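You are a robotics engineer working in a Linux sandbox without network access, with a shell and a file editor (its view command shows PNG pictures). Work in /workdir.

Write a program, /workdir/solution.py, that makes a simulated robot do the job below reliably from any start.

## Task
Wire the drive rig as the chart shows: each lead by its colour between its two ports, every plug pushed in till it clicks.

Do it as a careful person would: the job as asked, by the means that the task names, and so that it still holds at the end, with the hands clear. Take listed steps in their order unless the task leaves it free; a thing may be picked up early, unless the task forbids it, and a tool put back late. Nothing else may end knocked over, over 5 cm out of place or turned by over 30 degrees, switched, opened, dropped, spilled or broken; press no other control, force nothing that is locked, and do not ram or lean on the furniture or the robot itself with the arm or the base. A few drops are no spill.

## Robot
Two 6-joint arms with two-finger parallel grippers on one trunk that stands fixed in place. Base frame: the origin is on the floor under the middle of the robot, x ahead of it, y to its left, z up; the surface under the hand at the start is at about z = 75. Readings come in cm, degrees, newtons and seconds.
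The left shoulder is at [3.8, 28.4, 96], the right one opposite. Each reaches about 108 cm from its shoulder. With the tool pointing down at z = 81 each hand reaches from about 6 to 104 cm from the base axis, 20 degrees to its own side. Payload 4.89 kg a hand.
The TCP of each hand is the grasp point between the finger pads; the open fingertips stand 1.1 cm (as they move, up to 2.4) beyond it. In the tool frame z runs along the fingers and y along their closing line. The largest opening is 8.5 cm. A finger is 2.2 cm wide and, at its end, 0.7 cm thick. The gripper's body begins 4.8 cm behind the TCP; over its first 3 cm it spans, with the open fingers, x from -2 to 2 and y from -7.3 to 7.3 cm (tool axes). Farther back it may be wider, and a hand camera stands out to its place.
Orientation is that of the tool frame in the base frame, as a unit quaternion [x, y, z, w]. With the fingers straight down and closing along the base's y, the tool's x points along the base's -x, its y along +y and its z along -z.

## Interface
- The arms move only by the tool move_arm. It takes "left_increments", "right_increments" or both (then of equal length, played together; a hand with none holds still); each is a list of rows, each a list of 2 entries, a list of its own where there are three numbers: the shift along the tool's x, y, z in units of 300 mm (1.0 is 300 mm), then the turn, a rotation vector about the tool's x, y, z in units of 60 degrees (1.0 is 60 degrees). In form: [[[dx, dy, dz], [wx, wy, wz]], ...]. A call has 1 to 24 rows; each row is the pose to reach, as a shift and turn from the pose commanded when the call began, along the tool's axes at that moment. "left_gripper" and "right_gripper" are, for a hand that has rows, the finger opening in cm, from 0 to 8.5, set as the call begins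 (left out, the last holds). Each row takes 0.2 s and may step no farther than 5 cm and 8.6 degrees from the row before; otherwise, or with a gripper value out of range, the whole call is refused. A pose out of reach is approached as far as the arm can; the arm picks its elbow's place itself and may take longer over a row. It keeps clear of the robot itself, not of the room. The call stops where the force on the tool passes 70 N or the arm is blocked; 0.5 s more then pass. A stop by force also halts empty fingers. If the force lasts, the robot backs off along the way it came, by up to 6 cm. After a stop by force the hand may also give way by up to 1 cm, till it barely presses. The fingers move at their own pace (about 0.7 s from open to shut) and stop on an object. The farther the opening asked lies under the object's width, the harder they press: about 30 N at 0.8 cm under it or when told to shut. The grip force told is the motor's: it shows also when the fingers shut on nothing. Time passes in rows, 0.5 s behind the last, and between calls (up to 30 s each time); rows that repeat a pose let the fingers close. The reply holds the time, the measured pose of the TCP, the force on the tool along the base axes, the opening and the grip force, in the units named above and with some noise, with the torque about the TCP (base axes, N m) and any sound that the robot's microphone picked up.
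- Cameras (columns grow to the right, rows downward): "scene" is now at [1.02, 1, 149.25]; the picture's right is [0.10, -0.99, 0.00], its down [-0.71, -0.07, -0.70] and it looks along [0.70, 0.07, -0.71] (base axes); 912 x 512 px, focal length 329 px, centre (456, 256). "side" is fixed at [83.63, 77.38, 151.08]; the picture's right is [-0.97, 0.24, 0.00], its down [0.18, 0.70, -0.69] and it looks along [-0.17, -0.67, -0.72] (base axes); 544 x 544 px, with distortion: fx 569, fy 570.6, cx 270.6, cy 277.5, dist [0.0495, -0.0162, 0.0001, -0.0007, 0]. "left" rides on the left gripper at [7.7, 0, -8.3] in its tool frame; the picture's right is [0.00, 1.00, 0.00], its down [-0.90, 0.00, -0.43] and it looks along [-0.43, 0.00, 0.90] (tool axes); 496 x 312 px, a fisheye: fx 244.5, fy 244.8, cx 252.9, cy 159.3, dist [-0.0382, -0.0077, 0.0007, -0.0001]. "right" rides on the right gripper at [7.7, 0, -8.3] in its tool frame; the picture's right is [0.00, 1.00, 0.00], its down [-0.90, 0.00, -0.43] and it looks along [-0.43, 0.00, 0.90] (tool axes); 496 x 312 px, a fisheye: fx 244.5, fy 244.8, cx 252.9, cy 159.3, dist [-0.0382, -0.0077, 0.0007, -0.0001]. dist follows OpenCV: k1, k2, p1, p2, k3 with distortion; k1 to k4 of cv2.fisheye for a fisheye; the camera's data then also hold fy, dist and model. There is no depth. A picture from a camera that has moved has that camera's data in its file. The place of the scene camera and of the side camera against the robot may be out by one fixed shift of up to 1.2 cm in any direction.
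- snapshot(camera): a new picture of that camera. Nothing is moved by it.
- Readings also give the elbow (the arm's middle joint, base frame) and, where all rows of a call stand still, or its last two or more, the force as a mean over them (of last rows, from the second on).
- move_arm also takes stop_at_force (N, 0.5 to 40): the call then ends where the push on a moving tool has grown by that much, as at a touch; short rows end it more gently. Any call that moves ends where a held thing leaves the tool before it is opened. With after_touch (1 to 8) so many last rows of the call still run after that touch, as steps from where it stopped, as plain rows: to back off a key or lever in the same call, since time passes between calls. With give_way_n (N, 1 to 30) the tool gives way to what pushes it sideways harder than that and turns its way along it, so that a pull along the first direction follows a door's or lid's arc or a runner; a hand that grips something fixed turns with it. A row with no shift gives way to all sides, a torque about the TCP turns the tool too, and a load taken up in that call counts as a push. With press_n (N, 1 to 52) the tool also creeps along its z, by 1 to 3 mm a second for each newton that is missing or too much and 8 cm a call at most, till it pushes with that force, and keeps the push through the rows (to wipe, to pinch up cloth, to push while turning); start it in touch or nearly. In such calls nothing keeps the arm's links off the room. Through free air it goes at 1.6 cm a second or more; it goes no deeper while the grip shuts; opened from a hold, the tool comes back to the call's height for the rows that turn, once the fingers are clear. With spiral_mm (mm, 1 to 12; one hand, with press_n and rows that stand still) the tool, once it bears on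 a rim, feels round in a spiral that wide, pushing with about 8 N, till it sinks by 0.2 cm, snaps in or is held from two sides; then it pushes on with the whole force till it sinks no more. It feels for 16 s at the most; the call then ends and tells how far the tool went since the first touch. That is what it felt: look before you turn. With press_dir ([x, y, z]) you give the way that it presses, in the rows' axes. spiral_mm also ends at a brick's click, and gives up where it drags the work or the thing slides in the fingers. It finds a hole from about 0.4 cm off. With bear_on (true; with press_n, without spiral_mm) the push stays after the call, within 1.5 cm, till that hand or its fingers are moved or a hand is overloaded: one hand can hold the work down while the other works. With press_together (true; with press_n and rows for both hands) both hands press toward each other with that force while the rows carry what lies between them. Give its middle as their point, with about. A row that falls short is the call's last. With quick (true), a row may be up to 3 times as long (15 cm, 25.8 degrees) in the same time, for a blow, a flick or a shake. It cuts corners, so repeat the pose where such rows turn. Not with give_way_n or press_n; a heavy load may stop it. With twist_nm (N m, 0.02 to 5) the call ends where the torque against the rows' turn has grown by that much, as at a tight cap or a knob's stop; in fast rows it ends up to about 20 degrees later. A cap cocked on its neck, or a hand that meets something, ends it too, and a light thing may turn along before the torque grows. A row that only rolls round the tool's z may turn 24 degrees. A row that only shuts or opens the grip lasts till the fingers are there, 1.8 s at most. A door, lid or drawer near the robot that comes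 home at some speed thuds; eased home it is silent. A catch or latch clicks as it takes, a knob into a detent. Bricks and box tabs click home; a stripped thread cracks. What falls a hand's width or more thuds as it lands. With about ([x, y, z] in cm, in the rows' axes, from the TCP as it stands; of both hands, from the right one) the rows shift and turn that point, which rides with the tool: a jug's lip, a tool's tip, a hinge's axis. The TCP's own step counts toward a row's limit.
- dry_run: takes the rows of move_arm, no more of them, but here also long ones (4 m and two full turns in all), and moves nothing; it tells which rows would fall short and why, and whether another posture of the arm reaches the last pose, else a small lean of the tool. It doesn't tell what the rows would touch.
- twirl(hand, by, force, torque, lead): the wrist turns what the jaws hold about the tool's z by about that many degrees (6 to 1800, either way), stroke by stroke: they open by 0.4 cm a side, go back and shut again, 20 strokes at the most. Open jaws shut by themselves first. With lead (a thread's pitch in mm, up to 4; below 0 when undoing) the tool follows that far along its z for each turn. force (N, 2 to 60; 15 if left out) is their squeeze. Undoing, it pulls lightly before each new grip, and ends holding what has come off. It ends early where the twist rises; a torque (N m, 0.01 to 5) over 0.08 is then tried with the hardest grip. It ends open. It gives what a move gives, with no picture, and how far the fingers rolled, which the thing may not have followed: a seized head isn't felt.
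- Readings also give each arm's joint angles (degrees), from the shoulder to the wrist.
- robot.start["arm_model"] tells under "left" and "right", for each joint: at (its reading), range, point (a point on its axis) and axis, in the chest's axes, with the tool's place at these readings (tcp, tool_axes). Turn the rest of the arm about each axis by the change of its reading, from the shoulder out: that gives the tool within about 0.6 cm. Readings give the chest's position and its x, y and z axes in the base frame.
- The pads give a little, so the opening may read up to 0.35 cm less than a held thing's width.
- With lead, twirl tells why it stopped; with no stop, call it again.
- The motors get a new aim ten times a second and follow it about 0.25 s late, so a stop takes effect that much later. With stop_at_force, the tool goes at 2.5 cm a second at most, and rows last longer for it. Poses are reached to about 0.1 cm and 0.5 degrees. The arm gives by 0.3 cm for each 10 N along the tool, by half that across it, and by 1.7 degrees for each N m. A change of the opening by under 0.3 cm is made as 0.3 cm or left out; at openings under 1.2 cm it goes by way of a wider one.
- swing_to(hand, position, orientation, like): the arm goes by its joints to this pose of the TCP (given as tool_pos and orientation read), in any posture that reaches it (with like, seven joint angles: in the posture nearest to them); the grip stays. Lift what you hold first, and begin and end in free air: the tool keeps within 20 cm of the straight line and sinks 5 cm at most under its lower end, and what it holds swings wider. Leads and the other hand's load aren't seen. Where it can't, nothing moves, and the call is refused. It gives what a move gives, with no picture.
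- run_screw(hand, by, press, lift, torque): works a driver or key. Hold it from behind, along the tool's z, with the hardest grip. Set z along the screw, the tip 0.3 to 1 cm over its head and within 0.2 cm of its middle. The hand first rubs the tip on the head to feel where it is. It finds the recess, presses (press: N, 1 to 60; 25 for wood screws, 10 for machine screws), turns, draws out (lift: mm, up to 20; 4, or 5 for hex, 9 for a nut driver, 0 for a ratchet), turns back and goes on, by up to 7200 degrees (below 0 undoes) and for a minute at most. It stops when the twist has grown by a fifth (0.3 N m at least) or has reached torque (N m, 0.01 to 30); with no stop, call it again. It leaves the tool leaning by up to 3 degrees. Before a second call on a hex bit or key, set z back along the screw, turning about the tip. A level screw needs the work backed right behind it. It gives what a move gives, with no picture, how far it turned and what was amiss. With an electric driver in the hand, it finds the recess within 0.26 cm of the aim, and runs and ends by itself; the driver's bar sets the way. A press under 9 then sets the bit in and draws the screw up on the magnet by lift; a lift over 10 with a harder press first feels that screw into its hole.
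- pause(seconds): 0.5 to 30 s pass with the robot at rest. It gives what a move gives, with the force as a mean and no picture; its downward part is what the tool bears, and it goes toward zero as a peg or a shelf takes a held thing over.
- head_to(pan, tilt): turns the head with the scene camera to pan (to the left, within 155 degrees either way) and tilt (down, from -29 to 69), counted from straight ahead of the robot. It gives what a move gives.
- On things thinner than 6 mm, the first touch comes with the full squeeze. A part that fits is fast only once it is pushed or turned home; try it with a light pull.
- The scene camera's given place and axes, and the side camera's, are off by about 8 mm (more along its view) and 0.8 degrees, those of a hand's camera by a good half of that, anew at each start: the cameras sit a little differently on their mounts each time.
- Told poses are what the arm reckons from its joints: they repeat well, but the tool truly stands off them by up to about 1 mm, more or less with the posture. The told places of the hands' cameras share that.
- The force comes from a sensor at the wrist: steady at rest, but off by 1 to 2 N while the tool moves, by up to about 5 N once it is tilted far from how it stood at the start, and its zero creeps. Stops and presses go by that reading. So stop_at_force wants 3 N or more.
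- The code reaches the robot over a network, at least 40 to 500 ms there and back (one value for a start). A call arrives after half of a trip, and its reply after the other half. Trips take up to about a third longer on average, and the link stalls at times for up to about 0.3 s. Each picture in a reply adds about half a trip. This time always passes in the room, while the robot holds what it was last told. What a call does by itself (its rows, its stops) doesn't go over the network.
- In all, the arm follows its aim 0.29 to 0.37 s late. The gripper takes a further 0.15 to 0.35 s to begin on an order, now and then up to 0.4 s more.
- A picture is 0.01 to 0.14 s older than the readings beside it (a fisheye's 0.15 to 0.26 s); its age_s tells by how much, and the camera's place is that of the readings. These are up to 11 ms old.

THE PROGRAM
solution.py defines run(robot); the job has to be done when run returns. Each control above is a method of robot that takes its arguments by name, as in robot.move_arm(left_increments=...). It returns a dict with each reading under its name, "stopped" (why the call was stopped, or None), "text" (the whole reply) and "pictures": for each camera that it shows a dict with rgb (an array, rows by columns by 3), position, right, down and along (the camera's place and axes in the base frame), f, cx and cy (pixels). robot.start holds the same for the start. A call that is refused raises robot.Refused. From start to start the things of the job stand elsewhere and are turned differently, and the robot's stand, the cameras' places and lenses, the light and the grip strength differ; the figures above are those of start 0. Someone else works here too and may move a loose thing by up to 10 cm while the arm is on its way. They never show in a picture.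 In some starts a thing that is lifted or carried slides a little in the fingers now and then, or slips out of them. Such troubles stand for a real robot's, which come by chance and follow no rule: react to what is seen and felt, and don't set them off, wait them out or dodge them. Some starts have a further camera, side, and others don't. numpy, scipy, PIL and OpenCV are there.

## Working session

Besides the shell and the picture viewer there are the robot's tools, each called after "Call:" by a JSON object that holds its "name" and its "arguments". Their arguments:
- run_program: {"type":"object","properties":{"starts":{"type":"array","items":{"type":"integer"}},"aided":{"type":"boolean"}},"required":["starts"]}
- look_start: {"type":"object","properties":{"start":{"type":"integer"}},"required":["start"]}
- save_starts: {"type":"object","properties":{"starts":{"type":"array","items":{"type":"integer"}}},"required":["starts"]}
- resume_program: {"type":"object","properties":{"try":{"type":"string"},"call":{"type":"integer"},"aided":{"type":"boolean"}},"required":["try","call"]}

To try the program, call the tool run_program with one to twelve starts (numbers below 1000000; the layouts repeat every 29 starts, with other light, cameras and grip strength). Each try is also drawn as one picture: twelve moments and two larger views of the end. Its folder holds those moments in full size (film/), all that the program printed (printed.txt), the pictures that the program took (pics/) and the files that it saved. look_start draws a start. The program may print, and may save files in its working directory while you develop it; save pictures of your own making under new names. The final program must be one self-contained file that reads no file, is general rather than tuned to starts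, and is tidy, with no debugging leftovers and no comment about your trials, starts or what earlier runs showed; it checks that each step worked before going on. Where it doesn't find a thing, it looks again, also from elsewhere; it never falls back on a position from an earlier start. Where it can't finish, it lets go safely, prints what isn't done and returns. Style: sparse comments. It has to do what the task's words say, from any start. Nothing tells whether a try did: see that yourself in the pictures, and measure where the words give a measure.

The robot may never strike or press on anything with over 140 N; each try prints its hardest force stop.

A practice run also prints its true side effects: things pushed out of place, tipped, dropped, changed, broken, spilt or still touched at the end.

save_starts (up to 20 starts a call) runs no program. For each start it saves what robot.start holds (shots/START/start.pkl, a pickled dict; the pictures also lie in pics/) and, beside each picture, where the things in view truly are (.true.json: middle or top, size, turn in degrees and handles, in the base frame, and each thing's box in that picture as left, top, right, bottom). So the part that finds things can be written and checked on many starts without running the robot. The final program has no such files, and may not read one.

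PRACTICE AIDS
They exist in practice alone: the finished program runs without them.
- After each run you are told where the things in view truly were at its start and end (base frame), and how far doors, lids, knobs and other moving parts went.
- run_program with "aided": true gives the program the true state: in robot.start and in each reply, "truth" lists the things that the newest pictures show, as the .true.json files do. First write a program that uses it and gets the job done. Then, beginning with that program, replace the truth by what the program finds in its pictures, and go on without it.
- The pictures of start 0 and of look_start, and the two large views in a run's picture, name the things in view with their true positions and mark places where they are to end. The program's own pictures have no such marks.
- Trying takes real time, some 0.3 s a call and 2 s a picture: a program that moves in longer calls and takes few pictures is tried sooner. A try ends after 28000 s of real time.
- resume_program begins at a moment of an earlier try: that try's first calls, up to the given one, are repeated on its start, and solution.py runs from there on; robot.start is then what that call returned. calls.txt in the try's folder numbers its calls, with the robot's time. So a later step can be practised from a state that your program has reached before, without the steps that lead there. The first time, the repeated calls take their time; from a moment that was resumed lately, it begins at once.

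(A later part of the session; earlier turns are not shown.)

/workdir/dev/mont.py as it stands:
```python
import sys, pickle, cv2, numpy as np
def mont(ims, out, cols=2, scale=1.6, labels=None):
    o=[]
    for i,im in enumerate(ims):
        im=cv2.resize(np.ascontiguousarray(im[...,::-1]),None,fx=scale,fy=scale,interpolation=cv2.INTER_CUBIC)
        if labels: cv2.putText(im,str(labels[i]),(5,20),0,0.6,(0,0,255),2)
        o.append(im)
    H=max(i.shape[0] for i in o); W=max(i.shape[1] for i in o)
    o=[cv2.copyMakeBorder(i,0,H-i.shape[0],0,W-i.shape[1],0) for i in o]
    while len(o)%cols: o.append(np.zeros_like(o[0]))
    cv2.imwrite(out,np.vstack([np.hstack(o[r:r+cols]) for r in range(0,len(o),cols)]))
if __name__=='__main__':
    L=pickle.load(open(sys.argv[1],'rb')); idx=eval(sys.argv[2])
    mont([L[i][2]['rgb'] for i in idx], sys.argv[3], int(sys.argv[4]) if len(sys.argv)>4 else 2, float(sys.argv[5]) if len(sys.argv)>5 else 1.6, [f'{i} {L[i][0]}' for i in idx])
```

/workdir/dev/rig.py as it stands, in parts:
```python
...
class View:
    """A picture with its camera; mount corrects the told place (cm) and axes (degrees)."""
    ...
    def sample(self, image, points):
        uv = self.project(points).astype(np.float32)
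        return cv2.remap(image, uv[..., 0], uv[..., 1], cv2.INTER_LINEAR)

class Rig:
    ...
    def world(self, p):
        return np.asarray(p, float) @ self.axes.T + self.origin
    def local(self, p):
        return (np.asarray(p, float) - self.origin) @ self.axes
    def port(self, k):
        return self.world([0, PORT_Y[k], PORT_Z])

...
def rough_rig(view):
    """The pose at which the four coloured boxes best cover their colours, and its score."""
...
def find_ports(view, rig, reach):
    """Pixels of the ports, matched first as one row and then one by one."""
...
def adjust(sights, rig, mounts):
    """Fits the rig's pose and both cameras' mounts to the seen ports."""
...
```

```bash
cd /workdir; cat > dev/arm.py <<'EOF'

HANDS = {'left': 1, 'right': -1}
DOWN = np.diag([-1.0, 1, -1])

def tool_axes(yaw, pitch=0.0, roll=0.0):
    """Fingers down, camera behind them facing the heading yaw; pitch swings the fingertips forward."""
    return Rot.from_euler('ZYX', [yaw, -pitch, roll], degrees=True).as_matrix() @ DOWN

def wrap(a):
    return (a + 180) % 360 - 180

class Arms:
    """Poses are [x, y, z, yaw, pitch, roll] of the TCP."""
    def __init__(self, robot):
        self.robot, self.now = robot, robot.start
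        self.aim_yaw = dict.fromkeys(HANDS, 0.0)
        self.heard = []
        self.mount = {hand: np.zeros(6) for hand in HANDS}

    def axes(self, hand):
        return Rot.from_quat(self.now[hand + '_orientation']).as_matrix()

    def pose(self, hand):
        yaw, pitch, roll = Rot.from_matrix(self.axes(hand) @ DOWN).as_euler('ZYX', degrees=True)
        yaw = self.aim_yaw[hand] + wrap(yaw - self.aim_yaw[hand])
        return np.array([*self.now[hand + '_tool_pos'], yaw, -pitch, roll])

    def width(self, hand):
        return self.now[hand + '_gripper_width']

    def force(self, hand):
        return np.array(self.now[hand + '_ft_force'])

    def call(self, **args):
        self.now = self.robot.move_arm(**args)
        if self.now.get('heard'):
            self.heard.append(self.now['heard'])
        return self.now['stopped']

    def move(self, paths, grips=None, step=4.5, hold=0, **options):
        """Takes each hand through its poses in straight lines; returns why it was stopped, if it was."""
        tracks = {}
        for hand, path in paths.items():
            track = [self.pose(hand)]
            for goal in np.array(path, float).reshape(-1, 6):
                start = track[-1]
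                n = int(np.ceil(max(np.linalg.norm((goal - start)[:3]) / step, np.linalg.norm((goal - start)[3:]) / 7.0, 1)))
                track += [start + (goal - start) * k / n for k in range(1, n + 1)]
            tracks[hand] = track[1:]
        total = max(map(len, tracks.values())) + hold
        for first in range(0, total, 22):
            args, count = dict(options), min(22, total - first)
            for hand, track in tracks.items():
                at, axes = self.pose(hand)[:3], self.axes(hand)
                poses = [track[min(first + k, len(track) - 1)] for k in range(count)]
                args[hand + '_increments'] = [
                    [((p[:3] - at) @ axes / 30).tolist(),
                     (Rot.from_matrix(axes.T @ tool_axes(*p[3:])).as_rotvec(degrees=True) / 60).tolist()] for p in poses]
                self.aim_yaw[hand] = poses[-1][3]
                if grips and hand in grips:
                    args[hand + '_gripper'] = grips[hand]
            if self.call(**args):
                break
        return self.now['stopped']

    def go(self, hand, *path, grip=None, **options):
        return self.move({hand: path}, None if grip is None else {hand: grip}, **options)

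    def stay(self, hand, rows=1, grip=None, **options):
        if grip is not None:
            options[hand + '_gripper'] = grip
        return self.call(**{hand + '_increments': [[[0, 0, 0], [0, 0, 0]]] * rows}, **options)

    def picture(self, camera):
        return self.robot.snapshot(camera=camera)['pictures'][camera]

    def view(self, hand):
        return View(self.picture(hand), self.mount[hand])

def park_pose(hand):
    return [50, 48 * HANDS[hand], 102, 0, 0, 0]

CAL_VIEWS = ((-13, 24, 9, 0, 25), (-10, 22, 8, 35, 10), (-14, 18, 10, 0, 45), (-9, 19, 8, -35, 10), (-7, 17, 6.5, 0, 10))
def locate_rig(arms):
    arms.move({h: [park_pose(h)] for h in HANDS}, dict.fromkeys(HANDS, 8.5))
    rig, score = rough_rig(View(arms.picture('scene')))
    sights = []
    for n, (x, y, z, yaw, pitch) in enumerate(CAL_VIEWS):
        arms.move({h: [[*rig.world([x, y * s, z]), rig.yaw + yaw * s, pitch, 0]] for h, s in HANDS.items()}, hold=2)
        for h in HANDS:
            pic = arms.picture(h)
            sights.append((h, pic, find_ports(View(pic, arms.mount[h]), rig, 3.0 if n == 0 else 1.5)))
        rig, arms.mount, err = adjust(sights, rig, arms.mount)
    sights = [(h, pic, find_ports(View(pic, arms.mount[h]), rig, 0.5)) for h, pic, _ in sights]
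    rig, arms.mount, err = adjust(sights, rig, arms.mount)
    print('rig', rig.origin, rig.yaw, arms.mount, err, [len(s[2]) for s in sights])
    return rig
EOF
cat > dev/dbg.py <<'EOF'

import pickle
np.set_printoptions(precision=2, suppress=True, linewidth=200)
class Spy:
    def __init__(s, robot):
        s._r = robot; s.log = []; s.last = robot.start; s.tag = ''; s.truth = robot.start.get('truth'); s.n = 0
    def __getattr__(s, k):
        f = getattr(s._r, k)
        if k in ('start', 'Refused'): return f
        def g(**a):
            r = f(**a); s.n += 1
            if k == 'snapshot':
                s.truth = r.get('truth')
                s.log.append((s.tag, a['camera'], r['pictures'][a['camera']], {**{q: v for q, v in s.last.items() if q not in ('pictures', 'arm_model')}, 'truth': s.truth, 'call': s.n}))
            elif 'time' in r and k != 'dry_run': s.last = r
            return r
        return g
    def save(s, **extra):
        pickle.dump(s.log, open('log.pkl', 'wb')); pickle.dump(extra, open('extra.pkl', 'wb'))
def tplugs(truth, c):
    lead = [t for t in truth if t['name'] == c + ' lead'][0]
    out = []
    for t in truth:
        if t['name'] == c + ' plug':
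            p = np.array(t['centre']); q = min(lead['corners'], key=lambda q: np.linalg.norm(p - q))
            hd = np.degrees(np.arctan2(*(p - q)[1::-1]))
            for y in (t['yaw'] + 90, t['yaw'] - 90):
                if abs(wrap(y - hd)) < 8: hd = wrap(y)
            out.append((p, hd, t))
    return sorted(out, key=lambda q: q[0][1])
def show(tag, a, h):
    r = a.now
    print(tag, r['time'], a.pose(h), 'F', r[h + '_ft_force'], 'T', r[h + '_torque'], 'w', r[h + '_gripper_width'], r[h + '_finger_force'], (r['stopped'] or '')[:90], r.get('heard', ''), r.get(f'the {h} tool went since the first touch', ''))
def unit(a): return np.array([np.cos(np.radians(a)), np.sin(np.radians(a)), 0])
EOF
cat dev/rig.py dev/arm.py dev/dbg.py > solution.py; cat >> solution.py <<'EOF'

def tell(spy, a, c):
    a.picture('scene')
    P = tplugs(spy.truth, c); print('   truth', [(t['centre'], t['yaw'], t['tilt'], t['size'], t['foot_top_z']) for _, _, t in P]); return P
def insert(spy, a, rig, h, c, p, hd, port, L, pitch):
    g = p - 0.2 * unit(hd); g[2] = 75.15 + 1.1 * np.sin(np.radians(pitch))
    tip = lambda q, yaw: [*(q - tool_axes(yaw, pitch)[:, 2] * 2.4), yaw, pitch, 0]
    a.go(h, tip(g + [0, 0, 8], hd), grip=2.8)
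    a.go(h, tip(g, hd), step=2, hold=1); show('down', a, h); a.picture(h)
    a.stay(h, grip=0); show('grip', a, h); a.picture(h)
    f = rig.port(port) + [-0.2 - L / 2, 0, g[2] - 75.7]
    a.go(h, tip(g + [0, 0, 6], hd), tip(f + [-5, 0, 3], 0)); a.picture(h)
    a.go(h, tip(f + [-0.6, 0, 0], rig.yaw), step=2, hold=1); show('front', a, h); a.picture(h)
    a.go(h, tip(f + [2.0, 0, 0], rig.yaw), step=0.3, stop_at_force=5); show('touch', a, h)
    a.stay(h, 4, press_n=25, press_dir=(rig.axes[:, 0] @ a.axes(h)).tolist(), spiral_mm=3); show('spiral', a, h); a.picture(h)
    a.stay(h, grip=2.8); a.go(h, a.pose(h) + [-2, 0, 9, 0, 0, 0]); a.go(h, park_pose(h))
def run(robot):
    spy = Spy(robot); a = Arms(spy)
    spy.tag = 'cal'; rig = locate_rig(a)
    a.move({h: [park_pose(h)] for h in HANDS})
    P = tell(spy, a, 'blue')
    if abs(P[0][0][0] - 72) < 1 and abs(P[0][0][1] + 31) < 1:
        spy.tag = 'flip'
        insert(spy, a, rig, 'right', 'blue', P[1][0], P[1][1], 5, 5.0, 12)
        P = tell(spy, a, 'blue')
        insert(spy, a, rig, 'right', 'blue', P[0][0], P[0][1], 7, 5.0, 12)
        tell(spy, a, 'blue')
        spy.tag = 'gripper'
        for w, yaw in ((0, 90), (1.5, 90), (2.8, 90), (5.0, 90), (8.5, 90), (2.8, 0)):
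            a.move({'left': [[60, 12, 100, yaw, 0, 0]], 'right': [[60, -8, 111, 90, 55, 0]]}, {'left': w, 'right': 8.5}, hold=4)
            a.picture('right')
    else:
        spy.tag = 'pinch'
        for n in (1, 0):
            P = tell(spy, a, 'red'); p, hd, t = P[n]; h = 'left'; pitch = 25
            yaw = min((wrap(hd + 90), wrap(hd - 90)), key=abs)
            g = p - 0.0 * unit(hd) - 0.2 * unit(yaw); g[2] = 76.2
            tip = lambda q: [*(q - tool_axes(yaw, pitch)[:, 2] * 2.3), yaw, pitch, 0]
            a.go(h, tip(g + [-3, 0, 8]), tip(g + [0, 0, 1.5]), grip=4.0); show('over', a, h); a.picture(h)
            a.go(h, tip(g + [0, 0, -0.8]), step=0.2, stop_at_force=3); show('down', a, h); a.picture(h)
            a.stay(h, grip=0); show('grip', a, h); a.picture(h)
            q = a.pose(h); a.go(h, q + [0, 0, 1.0, 0, 0, 0], q + [-12, 0, 1.0, 0, 0, 0], q + [-12, 0, 0.1, 0, 0, 0], step=2); show('moved', a, h); a.picture(h)
            a.stay(h, grip=4.0); a.go(h, a.pose(h) + [0, 0, 6, 0, 0, 0]); a.picture(h); a.go(h, park_pose(h))
        tell(spy, a, 'red')
    spy.save(rig=(*rig.origin, rig.yaw), mount=a.mount)
EOF
```

```text
(no output)
```

Call:
{"name": "run_program", "arguments": {"starts": [16,7], "aided": true}}

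```text
start 16: the program ran to its end; ended at 105 s after 63 calls; force stops 0; side effects: none; picture: runs/005_start16/film.png
truly, at the start (base frame, cm): red lead middle [71.2, 24.8, 75.3]; red plug middle [70.9, 41.2, 75.7], turned 1.0 degrees; red plug middle [71.5, 8.4, 75.7], turned -179.0 degrees; yellow lead middle [75.6, -25.9, 75.3]; yellow plug middle [74.0, -9.6, 75.7], turned 5.0 degrees; yellow plug middle [77.1, -42.3, 75.7], turned -175.0 degrees; green lead middle [61.0, 21.7, 75.3]; green plug middle [56.7, 37.5, 75.7], turned 15.0 degrees; green plug middle [65.3, 5.8, 75.7], turned -165.0 degrees; blue lead middle [73.9, -15.1, 76.2]; blue plug middle [70.0, 0.7, 75.7], turned -158.0 degrees; blue plug middle [72.3, -31.2, 75.7], turned -19.0 degrees; white lead middle [78.6, -7.5, 75.3]; white plug middle [78.4, 9.1, 75.7], turned 1.0 degrees; white plug middle [79.1, -24.0, 75.7], turned 180.0 degrees
truly, at the end (base frame, cm): red lead middle [71.2, 24.8, 75.3]; red plug middle [70.9, 41.2, 75.7], turned 1.0 degrees; red plug middle [71.5, 8.4, 75.7], turned -179.0 degrees; yellow lead middle [75.6, -25.9, 75.3]; yellow plug middle [74.0, -9.6, 75.7], turned 5.0 degrees; yellow plug middle [77.1, -42.3, 75.7], turned -175.0 degrees; green lead middle [61.0, 21.7, 75.3]; green plug middle [56.7, 37.5, 75.7], turned 15.0 degrees; green plug middle [65.3, 5.8, 75.7], turned -165.0 degrees; blue lead middle [75.9, -6.0, 78.4]; blue plug middle [83.4, 3.5, 78.6], turned 89.0 degrees; blue plug middle [83.7, -15.5, 78.7], turned 90.0 degrees; white lead middle [78.6, -7.5, 75.3]; white plug middle [78.4, 9.1, 75.7], turned 1.0 degrees; white plug middle [79.1, -24.0, 75.7], turned 180.0 degrees
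rig [84.94  3.77 74.94] 0.04631858201179309 {'left': array([-0.12, -0.45,  0.69,  0.19,  0.1 , -0.03]), 'right': array([ 0.16, -0.1 , -0.02,  0.11,  0.02,  0.21])} 0.09700586603243845 [3, 3, 5, 3, 6, 5, 5, 4, 4, 4]
   truth [([72.3, -31.2, 75.7], -19.0, 90, [1.5, 1.4, 5.0], [75.0, 76.4]), ([70.0, 0.7, 75.7], -158.0, 90, [1.5, 1.4, 5.0], [75.0, 76.4])]
down 30.0 [ 70.35   0.04  77.78 111.9   12.04  -0.18] F [0.5, 0.8, 0.6] T [-0.16, 0.08, 0.04] w 2.8 0.1   
grip 31.4 [ 70.33   0.03  77.74 111.9   12.04  -0.18] F [0.7, 0.8, 0.7] T [-0.15, 0.11, 0.03] w 1.47 30.4   
front 37.4 [81.17  3.53 80.54 -0.25 11.93  0.14] F [-0.5, -0.9, -0.1] T [0.1, -0.06, 0.02] w 1.52 29.7   
touch 39.3 [82.39  3.47 80.61 -0.26 12.06  0.26] F [4.0, 1.6, -0.9] T [-0.09, -0.17, 0.02] w 1.52 30.0 stopped in row 6 (right hand): the force on the tool changed by as much as was asked; the   
spiral 56.8 [83.    3.58 80.78 -1.58  5.62 -0.61] F [-1.8, -0.2, 0.0] T [0.06, -0.08, 0.06] w 1.47 29.7 stopped in row 4 (right hand): it sank and bears again, or is held from two sides; the com  [0.48, 0.08, 0.13]
   truth [([71.0, -22.3, 75.7], 0.0, 90, [1.5, 1.4, 5.0], [75.0, 76.4]), ([83.4, 3.5, 78.7], 88.0, 88, [1.5, 1.4, 5.0], [77.9, 79.5])]
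down 68.6 [ 71.03 -21.56  77.67 -89.83  11.94  -0.1 ] F [-0.5, 0.0, 0.3] T [-0.02, -0.07, 0.01] w 2.8 0.0   
grip 70.2 [ 71.03 -21.57  77.67 -89.83  11.94  -0.1 ] F [-0.6, 0.2, 0.2] T [-0.04, -0.11, 0.02] w 1.47 29.5   
front 75.7 [ 81.12 -15.48  80.58  -0.1   12.06  -0.1 ] F [-0.4, -0.6, -0.4] T [0.05, -0.04, 0.02] w 1.52 30.0   
touch 77.5 [ 82.29 -15.51  80.55   0.09  12.17   0.22] F [3.5, -1.0, -1.9] T [-0.06, -0.1, -0.04] w 1.52 29.8 stopped in row 6 (right hand): the force on the tool changed by as much as was asked; the   
spiral 82.1 [ 83.21 -15.5   80.68   0.24   8.02  -0.13] F [-2.4, -0.8, 2.0] T [-0.04, -0.15, -0.01] w 1.47 29.5 stopped in row 4 (right hand): it sank and bears again, or is held from two sides; the com snap [0.71, -0.01, 0.11]
   truth [([83.7, -15.5, 78.7], 90.0, 88, [1.5, 1.4, 5.0], [77.9, 79.4]), ([83.4, 3.5, 78.6], 89.0, 89, [1.5, 1.4, 5.0], [77.9, 79.4])]

start 7: the program ran to its end; ended at 73 s after 46 calls; force stops 0; side effects: none; picture: runs/005_start7/film.png
truly, at the start (base frame, cm): red lead middle [89.2, 19.8, 75.3]; red plug middle [89.2, 36.2, 75.7], turned 0.0 degrees; red plug middle [89.1, 3.3, 75.7], turned 180.0 degrees; yellow lead middle [61.4, -1.8, 75.3]; yellow plug middle [60.8, 14.6, 75.7], turned 2.0 degrees; yellow plug middle [62.0, -18.2, 75.7], turned -178.0 degrees; green lead middle [71.5, 34.0, 75.3]; green plug middle [75.1, 50.0, 75.7], turned -13.0 degrees; green plug middle [67.9, 18.0, 75.7], turned 167.0 degrees; blue lead middle [69.6, -5.9, 75.3]; blue plug middle [68.3, 10.6, 75.7], turned 5.0 degrees; blue plug middle [70.9, -22.5, 75.7], turned -175.0 degrees; white lead middle [80.7, -0.8, 75.3]; white plug middle [86.0, 14.9, 75.7], turned -19.0 degrees; white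 plug middle [75.3, -16.5, 75.7], turned 161.0 degrees
truly, at the end (base frame, cm): red lead middle [80.8, 21.8, 75.3]; red plug middle [77.7, 36.8, 75.7], turned 37.0 degrees; red plug middle [77.3, 6.1, 75.8], turned 166.0 degrees; yellow lead middle [61.4, -1.8, 75.3]; yellow plug middle [60.8, 14.6, 75.7], turned 2.0 degrees; yellow plug middle [62.0, -18.2, 75.7], turned -178.0 degrees; green lead middle [71.5, 34.0, 75.3]; green plug middle [75.1, 50.0, 75.7], turned -13.0 degrees; green plug middle [67.9, 18.0, 75.7], turned 167.0 degrees; blue lead middle [69.6, -5.9, 75.3]; blue plug middle [68.3, 10.6, 75.7], turned 5.0 degrees; blue plug middle [70.9, -22.5, 75.7], turned -175.0 degrees; white lead middle [78.3, -0.3, 75.2]; white plug middle [77.8, 16.2, 75.7], turned 5.0 degrees; white plug middle [75.3, -16.5, 75.7], turned 161.0 degrees
rig [90.    8.81 75.  ] -0.10375868166876323 {'left': array([-0.28,  0.87, -0.25, -0.03, -0.29, -0.2 ]), 'right': array([-0.22,  0.29, -0.98, -0.49, -0.22, -0.12])} 0.13721872021642412 [3, 2, 5, 3, 6, 4, 4, 4, 3, 4]
   truth [([70.9, -22.5, 75.7], -175.0, 90, [1.5, 1.4, 5.0], [75.0, 76.4]), ([68.3, 10.6, 75.7], 5.0, 90, [1.5, 1.4, 5.0], [75.0, 76.4])]
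   truth [([89.1, 3.3, 75.7], 180.0, 90, [1.5, 1.4, 4.6], [75.0, 76.4]), ([89.2, 36.2, 75.7], 0.0, 90, [1.5, 1.4, 4.6], [75.0, 76.4])]
over 34.7 [88.05 36.27 79.85  0.27 24.96 -0.18] F [0.4, 1.3, -2.1] T [-0.21, -0.09, -0.04] w 4.03 0.1   
down 38.6 [88.01 36.24 77.99  0.25 25.18 -0.06] F [-0.6, 2.1, -1.6] T [-0.33, -0.13, -0.1] w 4.07 0.5 stopped in row 12 (left hand): the force on the tool changed by as much as was asked; the   
grip 40.9 [87.98 36.23 78.17 -0.15 25.29  0.15] F [-4.1, 1.3, 1.8] T [-0.33, -0.16, -0.15] w 2.81 25.0   
moved 44.1 [76.01 36.29 78.18  0.04 25.29  0.34] F [-0.2, 2.8, -0.6] T [-0.32, -0.22, -0.08] w 2.81 25.4   
   truth [([89.1, 6.5, 75.7], -174.0, 90, [1.5, 1.4, 4.6], [75.0, 76.4]), ([77.2, 36.7, 75.7], 16.0, 90, [1.5, 1.4, 4.6], [75.0, 76.4])]
over 55.3 [87.8   6.36 79.57  5.84 24.63  0.13] F [-0.1, 2.2, -2.7] T [-0.3, -0.19, -0.09] w 3.99 0.1   
down 59.1 [87.89  6.42 78.    5.94 25.22  0.2 ] F [0.2, 1.8, -1.6] T [-0.23, -0.07, -0.06] w 3.99 0.0 stopped in row 11 (left hand): the force on the tool changed by as much as was asked; the   
grip 61.4 [87.9   6.43 78.13  5.95 25.35  0.19] F [0.2, 1.5, 0.1] T [-0.27, -0.17, -0.1] w 2.85 24.5   
moved 64.7 [75.86  6.38 78.14  5.94 25.22  0.2 ] F [-0.1, 2.1, -1.9] T [-0.3, -0.18, -0.11] w 2.85 24.9   
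   truth [([77.3, 6.1, 75.8], 166.0, 87, [1.5, 1.4, 4.6], [75.0, 76.6]), ([77.7, 36.8, 75.7], 37.0, 90, [1.5, 1.4, 4.6], [75.0, 76.4])]
```

```bash
cd /workdir; python3 -c "
import pickle
for r in ('005_start16','005_start7'):
  L=pickle.load(open(f'runs/{r}/log.pkl','rb')); print([(i,l[0],l[1]) for i,l in enumerate(L)])"
cat > dev/t4.py <<'EOF'
import sys, pickle; sys.path.insert(0,'dev')
from rig import *
L=pickle.load(open('runs/005_start16/log.pkl','rb')); X=pickle.load(open('runs/005_start16/extra.pkl','rb'))
out=[]
for l in L:
    if l[0]!='gripper': continue
    v=View(l[2],X['mount']['right']); p=np.array(l[3]['left_tool_pos']); s=0.035
    A,Z=np.meshgrid(-9+np.arange(515)*s,15-np.arange(540)*s)
    P=p+np.stack([A,0*A,Z],-1)
    im=v.sample(v.rgb,P)[...,::-1].copy(); im=(255*(im/255.)**0.6).astype(np.uint8)
    for a in range(-8,9):
        u=int((a+9)/s); cv2.line(im,(u,0),(u,540),(0,0,255) if a%2==0 else (0,160,255),1) if a>=0 else 0; cv2.putText(im,str(a),(u-5,535),0,0.4,(0,0,255),1)
    for z in range(-3,15):
        w=int((15-z)/s); cv2.line(im,(257,w),(515,w),(0,160,255),1); cv2.putText(im,str(z),(2,w+4),0,0.4,(0,0,255),1)
    cv2.putText(im,str(l[3]['left_gripper_width']),(30,20),0,0.7,(0,0,255),2)
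    out.append(im)
cv2.imwrite('v/a.png',np.vstack([np.hstack(out[:3]),np.hstack(out[3:])]))
EOF
python3 dev/t4.py; python3 dev/mont.py runs/005_start7/log.pkl "[13,14,15,16,19,21]" v/b.png
```

```text
[(0, 'cal', 'scene'), (1, 'cal', 'left'), (2, 'cal', 'right'), (3, 'cal', 'left'), (4, 'cal', 'right'), (5, 'cal', 'left'), (6, 'cal', 'right'), (7, 'cal', 'left'), (8, 'cal', 'right'), (9, 'cal', 'left'), (10, 'cal', 'right'), (11, 'cal', 'scene'), (12, 'flip', 'right'), (13, 'flip', 'right'), (14, 'flip', 'right'), (15, 'flip', 'right'), (16, 'flip', 'right'), (17, 'flip', 'scene'), (18, 'flip', 'right'), (19, 'flip', 'right'), (20, 'flip', 'right'), (21, 'flip', 'right'), (22, 'flip', 'right'), (23, 'flip', 'scene'), (24, 'gripper', 'right'), (25, 'gripper', 'right'), (26, 'gripper', 'right'), (27, 'gripper', 'right'), (28, 'gripper', 'right'), (29, 'gripper', 'right')]
[(0, 'cal', 'scene'), (1, 'cal', 'left'), (2, 'cal', 'right'), (3, 'cal', 'left'), (4, 'cal', 'right'), (5, 'cal', 'left'), (6, 'cal', 'right'), (7, 'cal', 'left'), (8, 'cal', 'right'), (9, 'cal', 'left'), (10, 'cal', 'right'), (11, 'cal', 'scene'), (12, 'pinch', 'scene'), (13, 'pinch', 'left'), (14, 'pinch', 'left'), (15, 'pinch', 'left'), (16, 'pinch', 'left'), (17, 'pinch', 'left'), (18, 'pinch', 'scene'), (19, 'pinch', 'left'), (20, 'pinch', 'left'), (21, 'pinch', 'left'), (22, 'pinch', 'left'), (23, 'pinch', 'left'), (24, 'pinch', 'scene')]
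```

View /workdir/v/a.png

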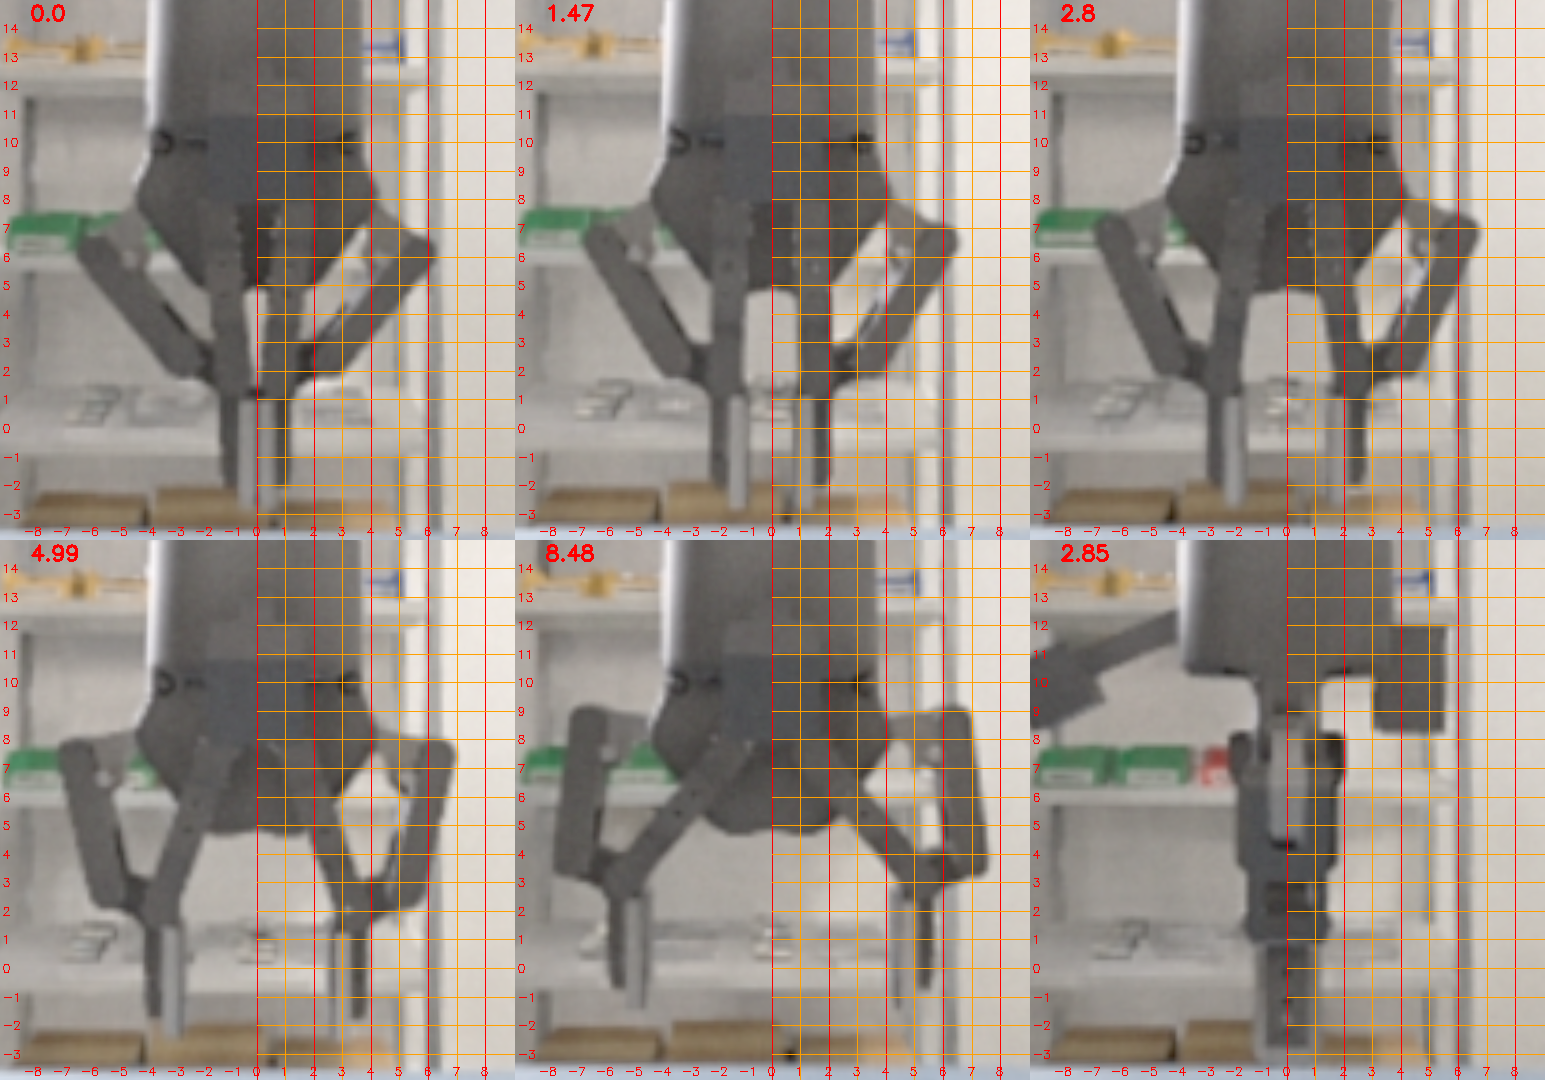

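View /workdir/v/b.png

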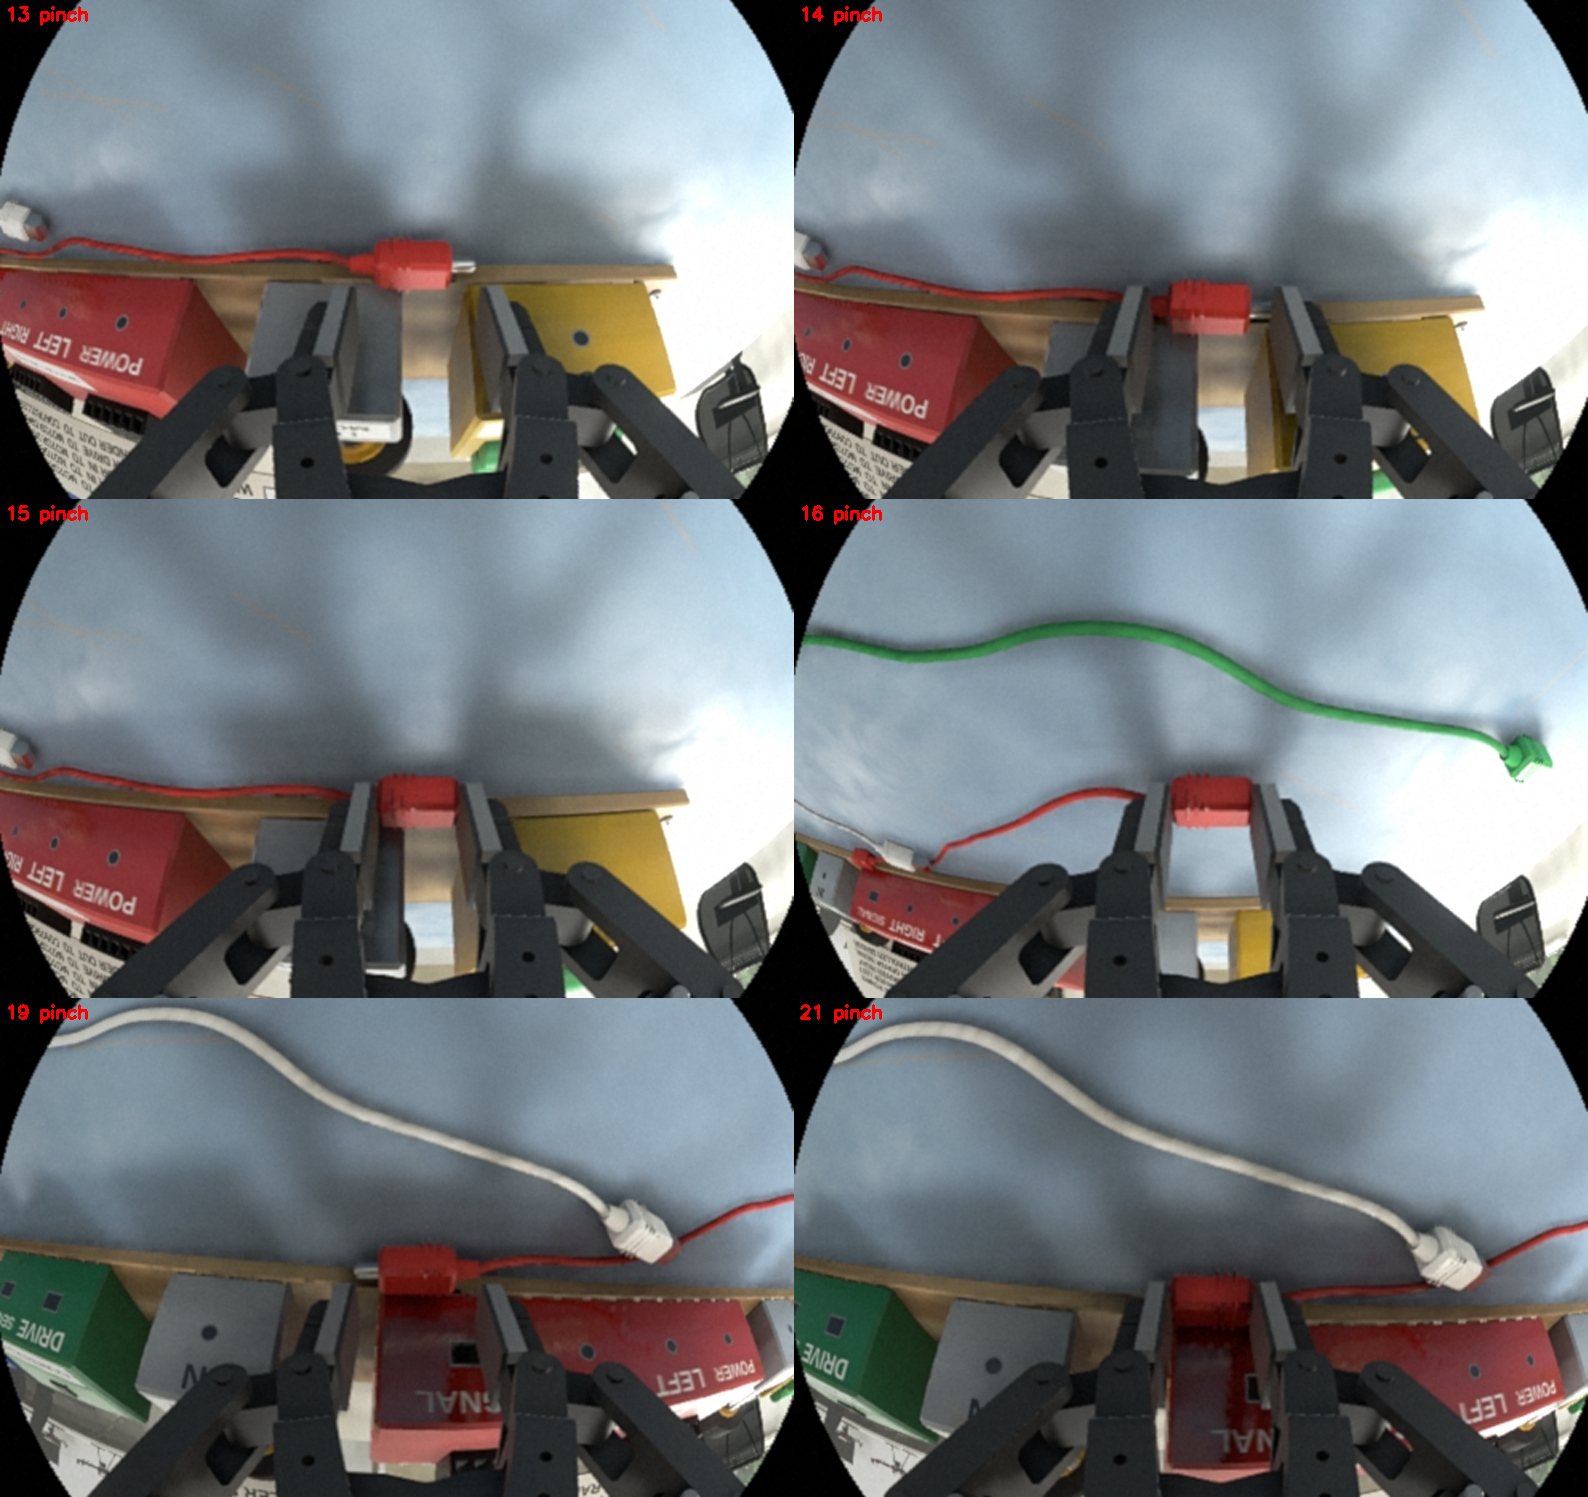

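```bash
cd /workdir; cat dev/rig.py dev/arm.py dev/dbg.py > solution.py; cat >> solution.py <<'EOF'

def run(robot):
    spy = Spy(robot); a = Arms(spy)
    spy.tag = 'cal'; rig = locate_rig(a)
    spy.tag = 'survey'
    for x in (-12, -39):
        a.move({h: [[*rig.world([x, 26 * s, 25]), rig.yaw, 0, 0]] for h, s in HANDS.items()}, hold=1)
        for h in HANDS: a.picture(h)
    a.move({h: [park_pose(h)] for h in HANDS})
    spy.tag = 'scene'; a.picture('scene')
    P = [(c, *q) for c in ('red', 'yellow', 'green', 'blue', 'white') for q in tplugs(spy.truth, c)]
    for h, s in HANDS.items():
        mine = [q for q in P if q[1][1] * s > 0]
        for c, p, hd, t in sorted(mine, key=lambda q: (rig.local(q[1])[0] > -7, q[2] > 0, q[1][1])):
            yaw, pitch = hd, 10
            if rig.local(p)[0] > -7: yaw, pitch = min((wrap(hd + 90), wrap(hd - 90)), key=abs), 25
            spy.tag = f'close {c} {p[0]} {p[1]}'
            goal = np.array([*(p + [0, 0, 5] - tool_axes(yaw, pitch)[:, 2] * 2.4), yaw, pitch, 0])
            now = a.pose(h)
            a.go(h, [*now[:2], max(now[2], 87), *now[3:]], [*goal[:2], 87, *goal[3:]], goal, grip=2.8 if pitch == 10 else 4.0, hold=1)
            a.picture(h)
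        a.go(h, a.pose(h) + [-4, 0, 8, 0, 0, 0], park_pose(h))
    spy.save(rig=(*rig.origin, rig.yaw), mount=a.mount)
EOF
```

```text
(no output)
```

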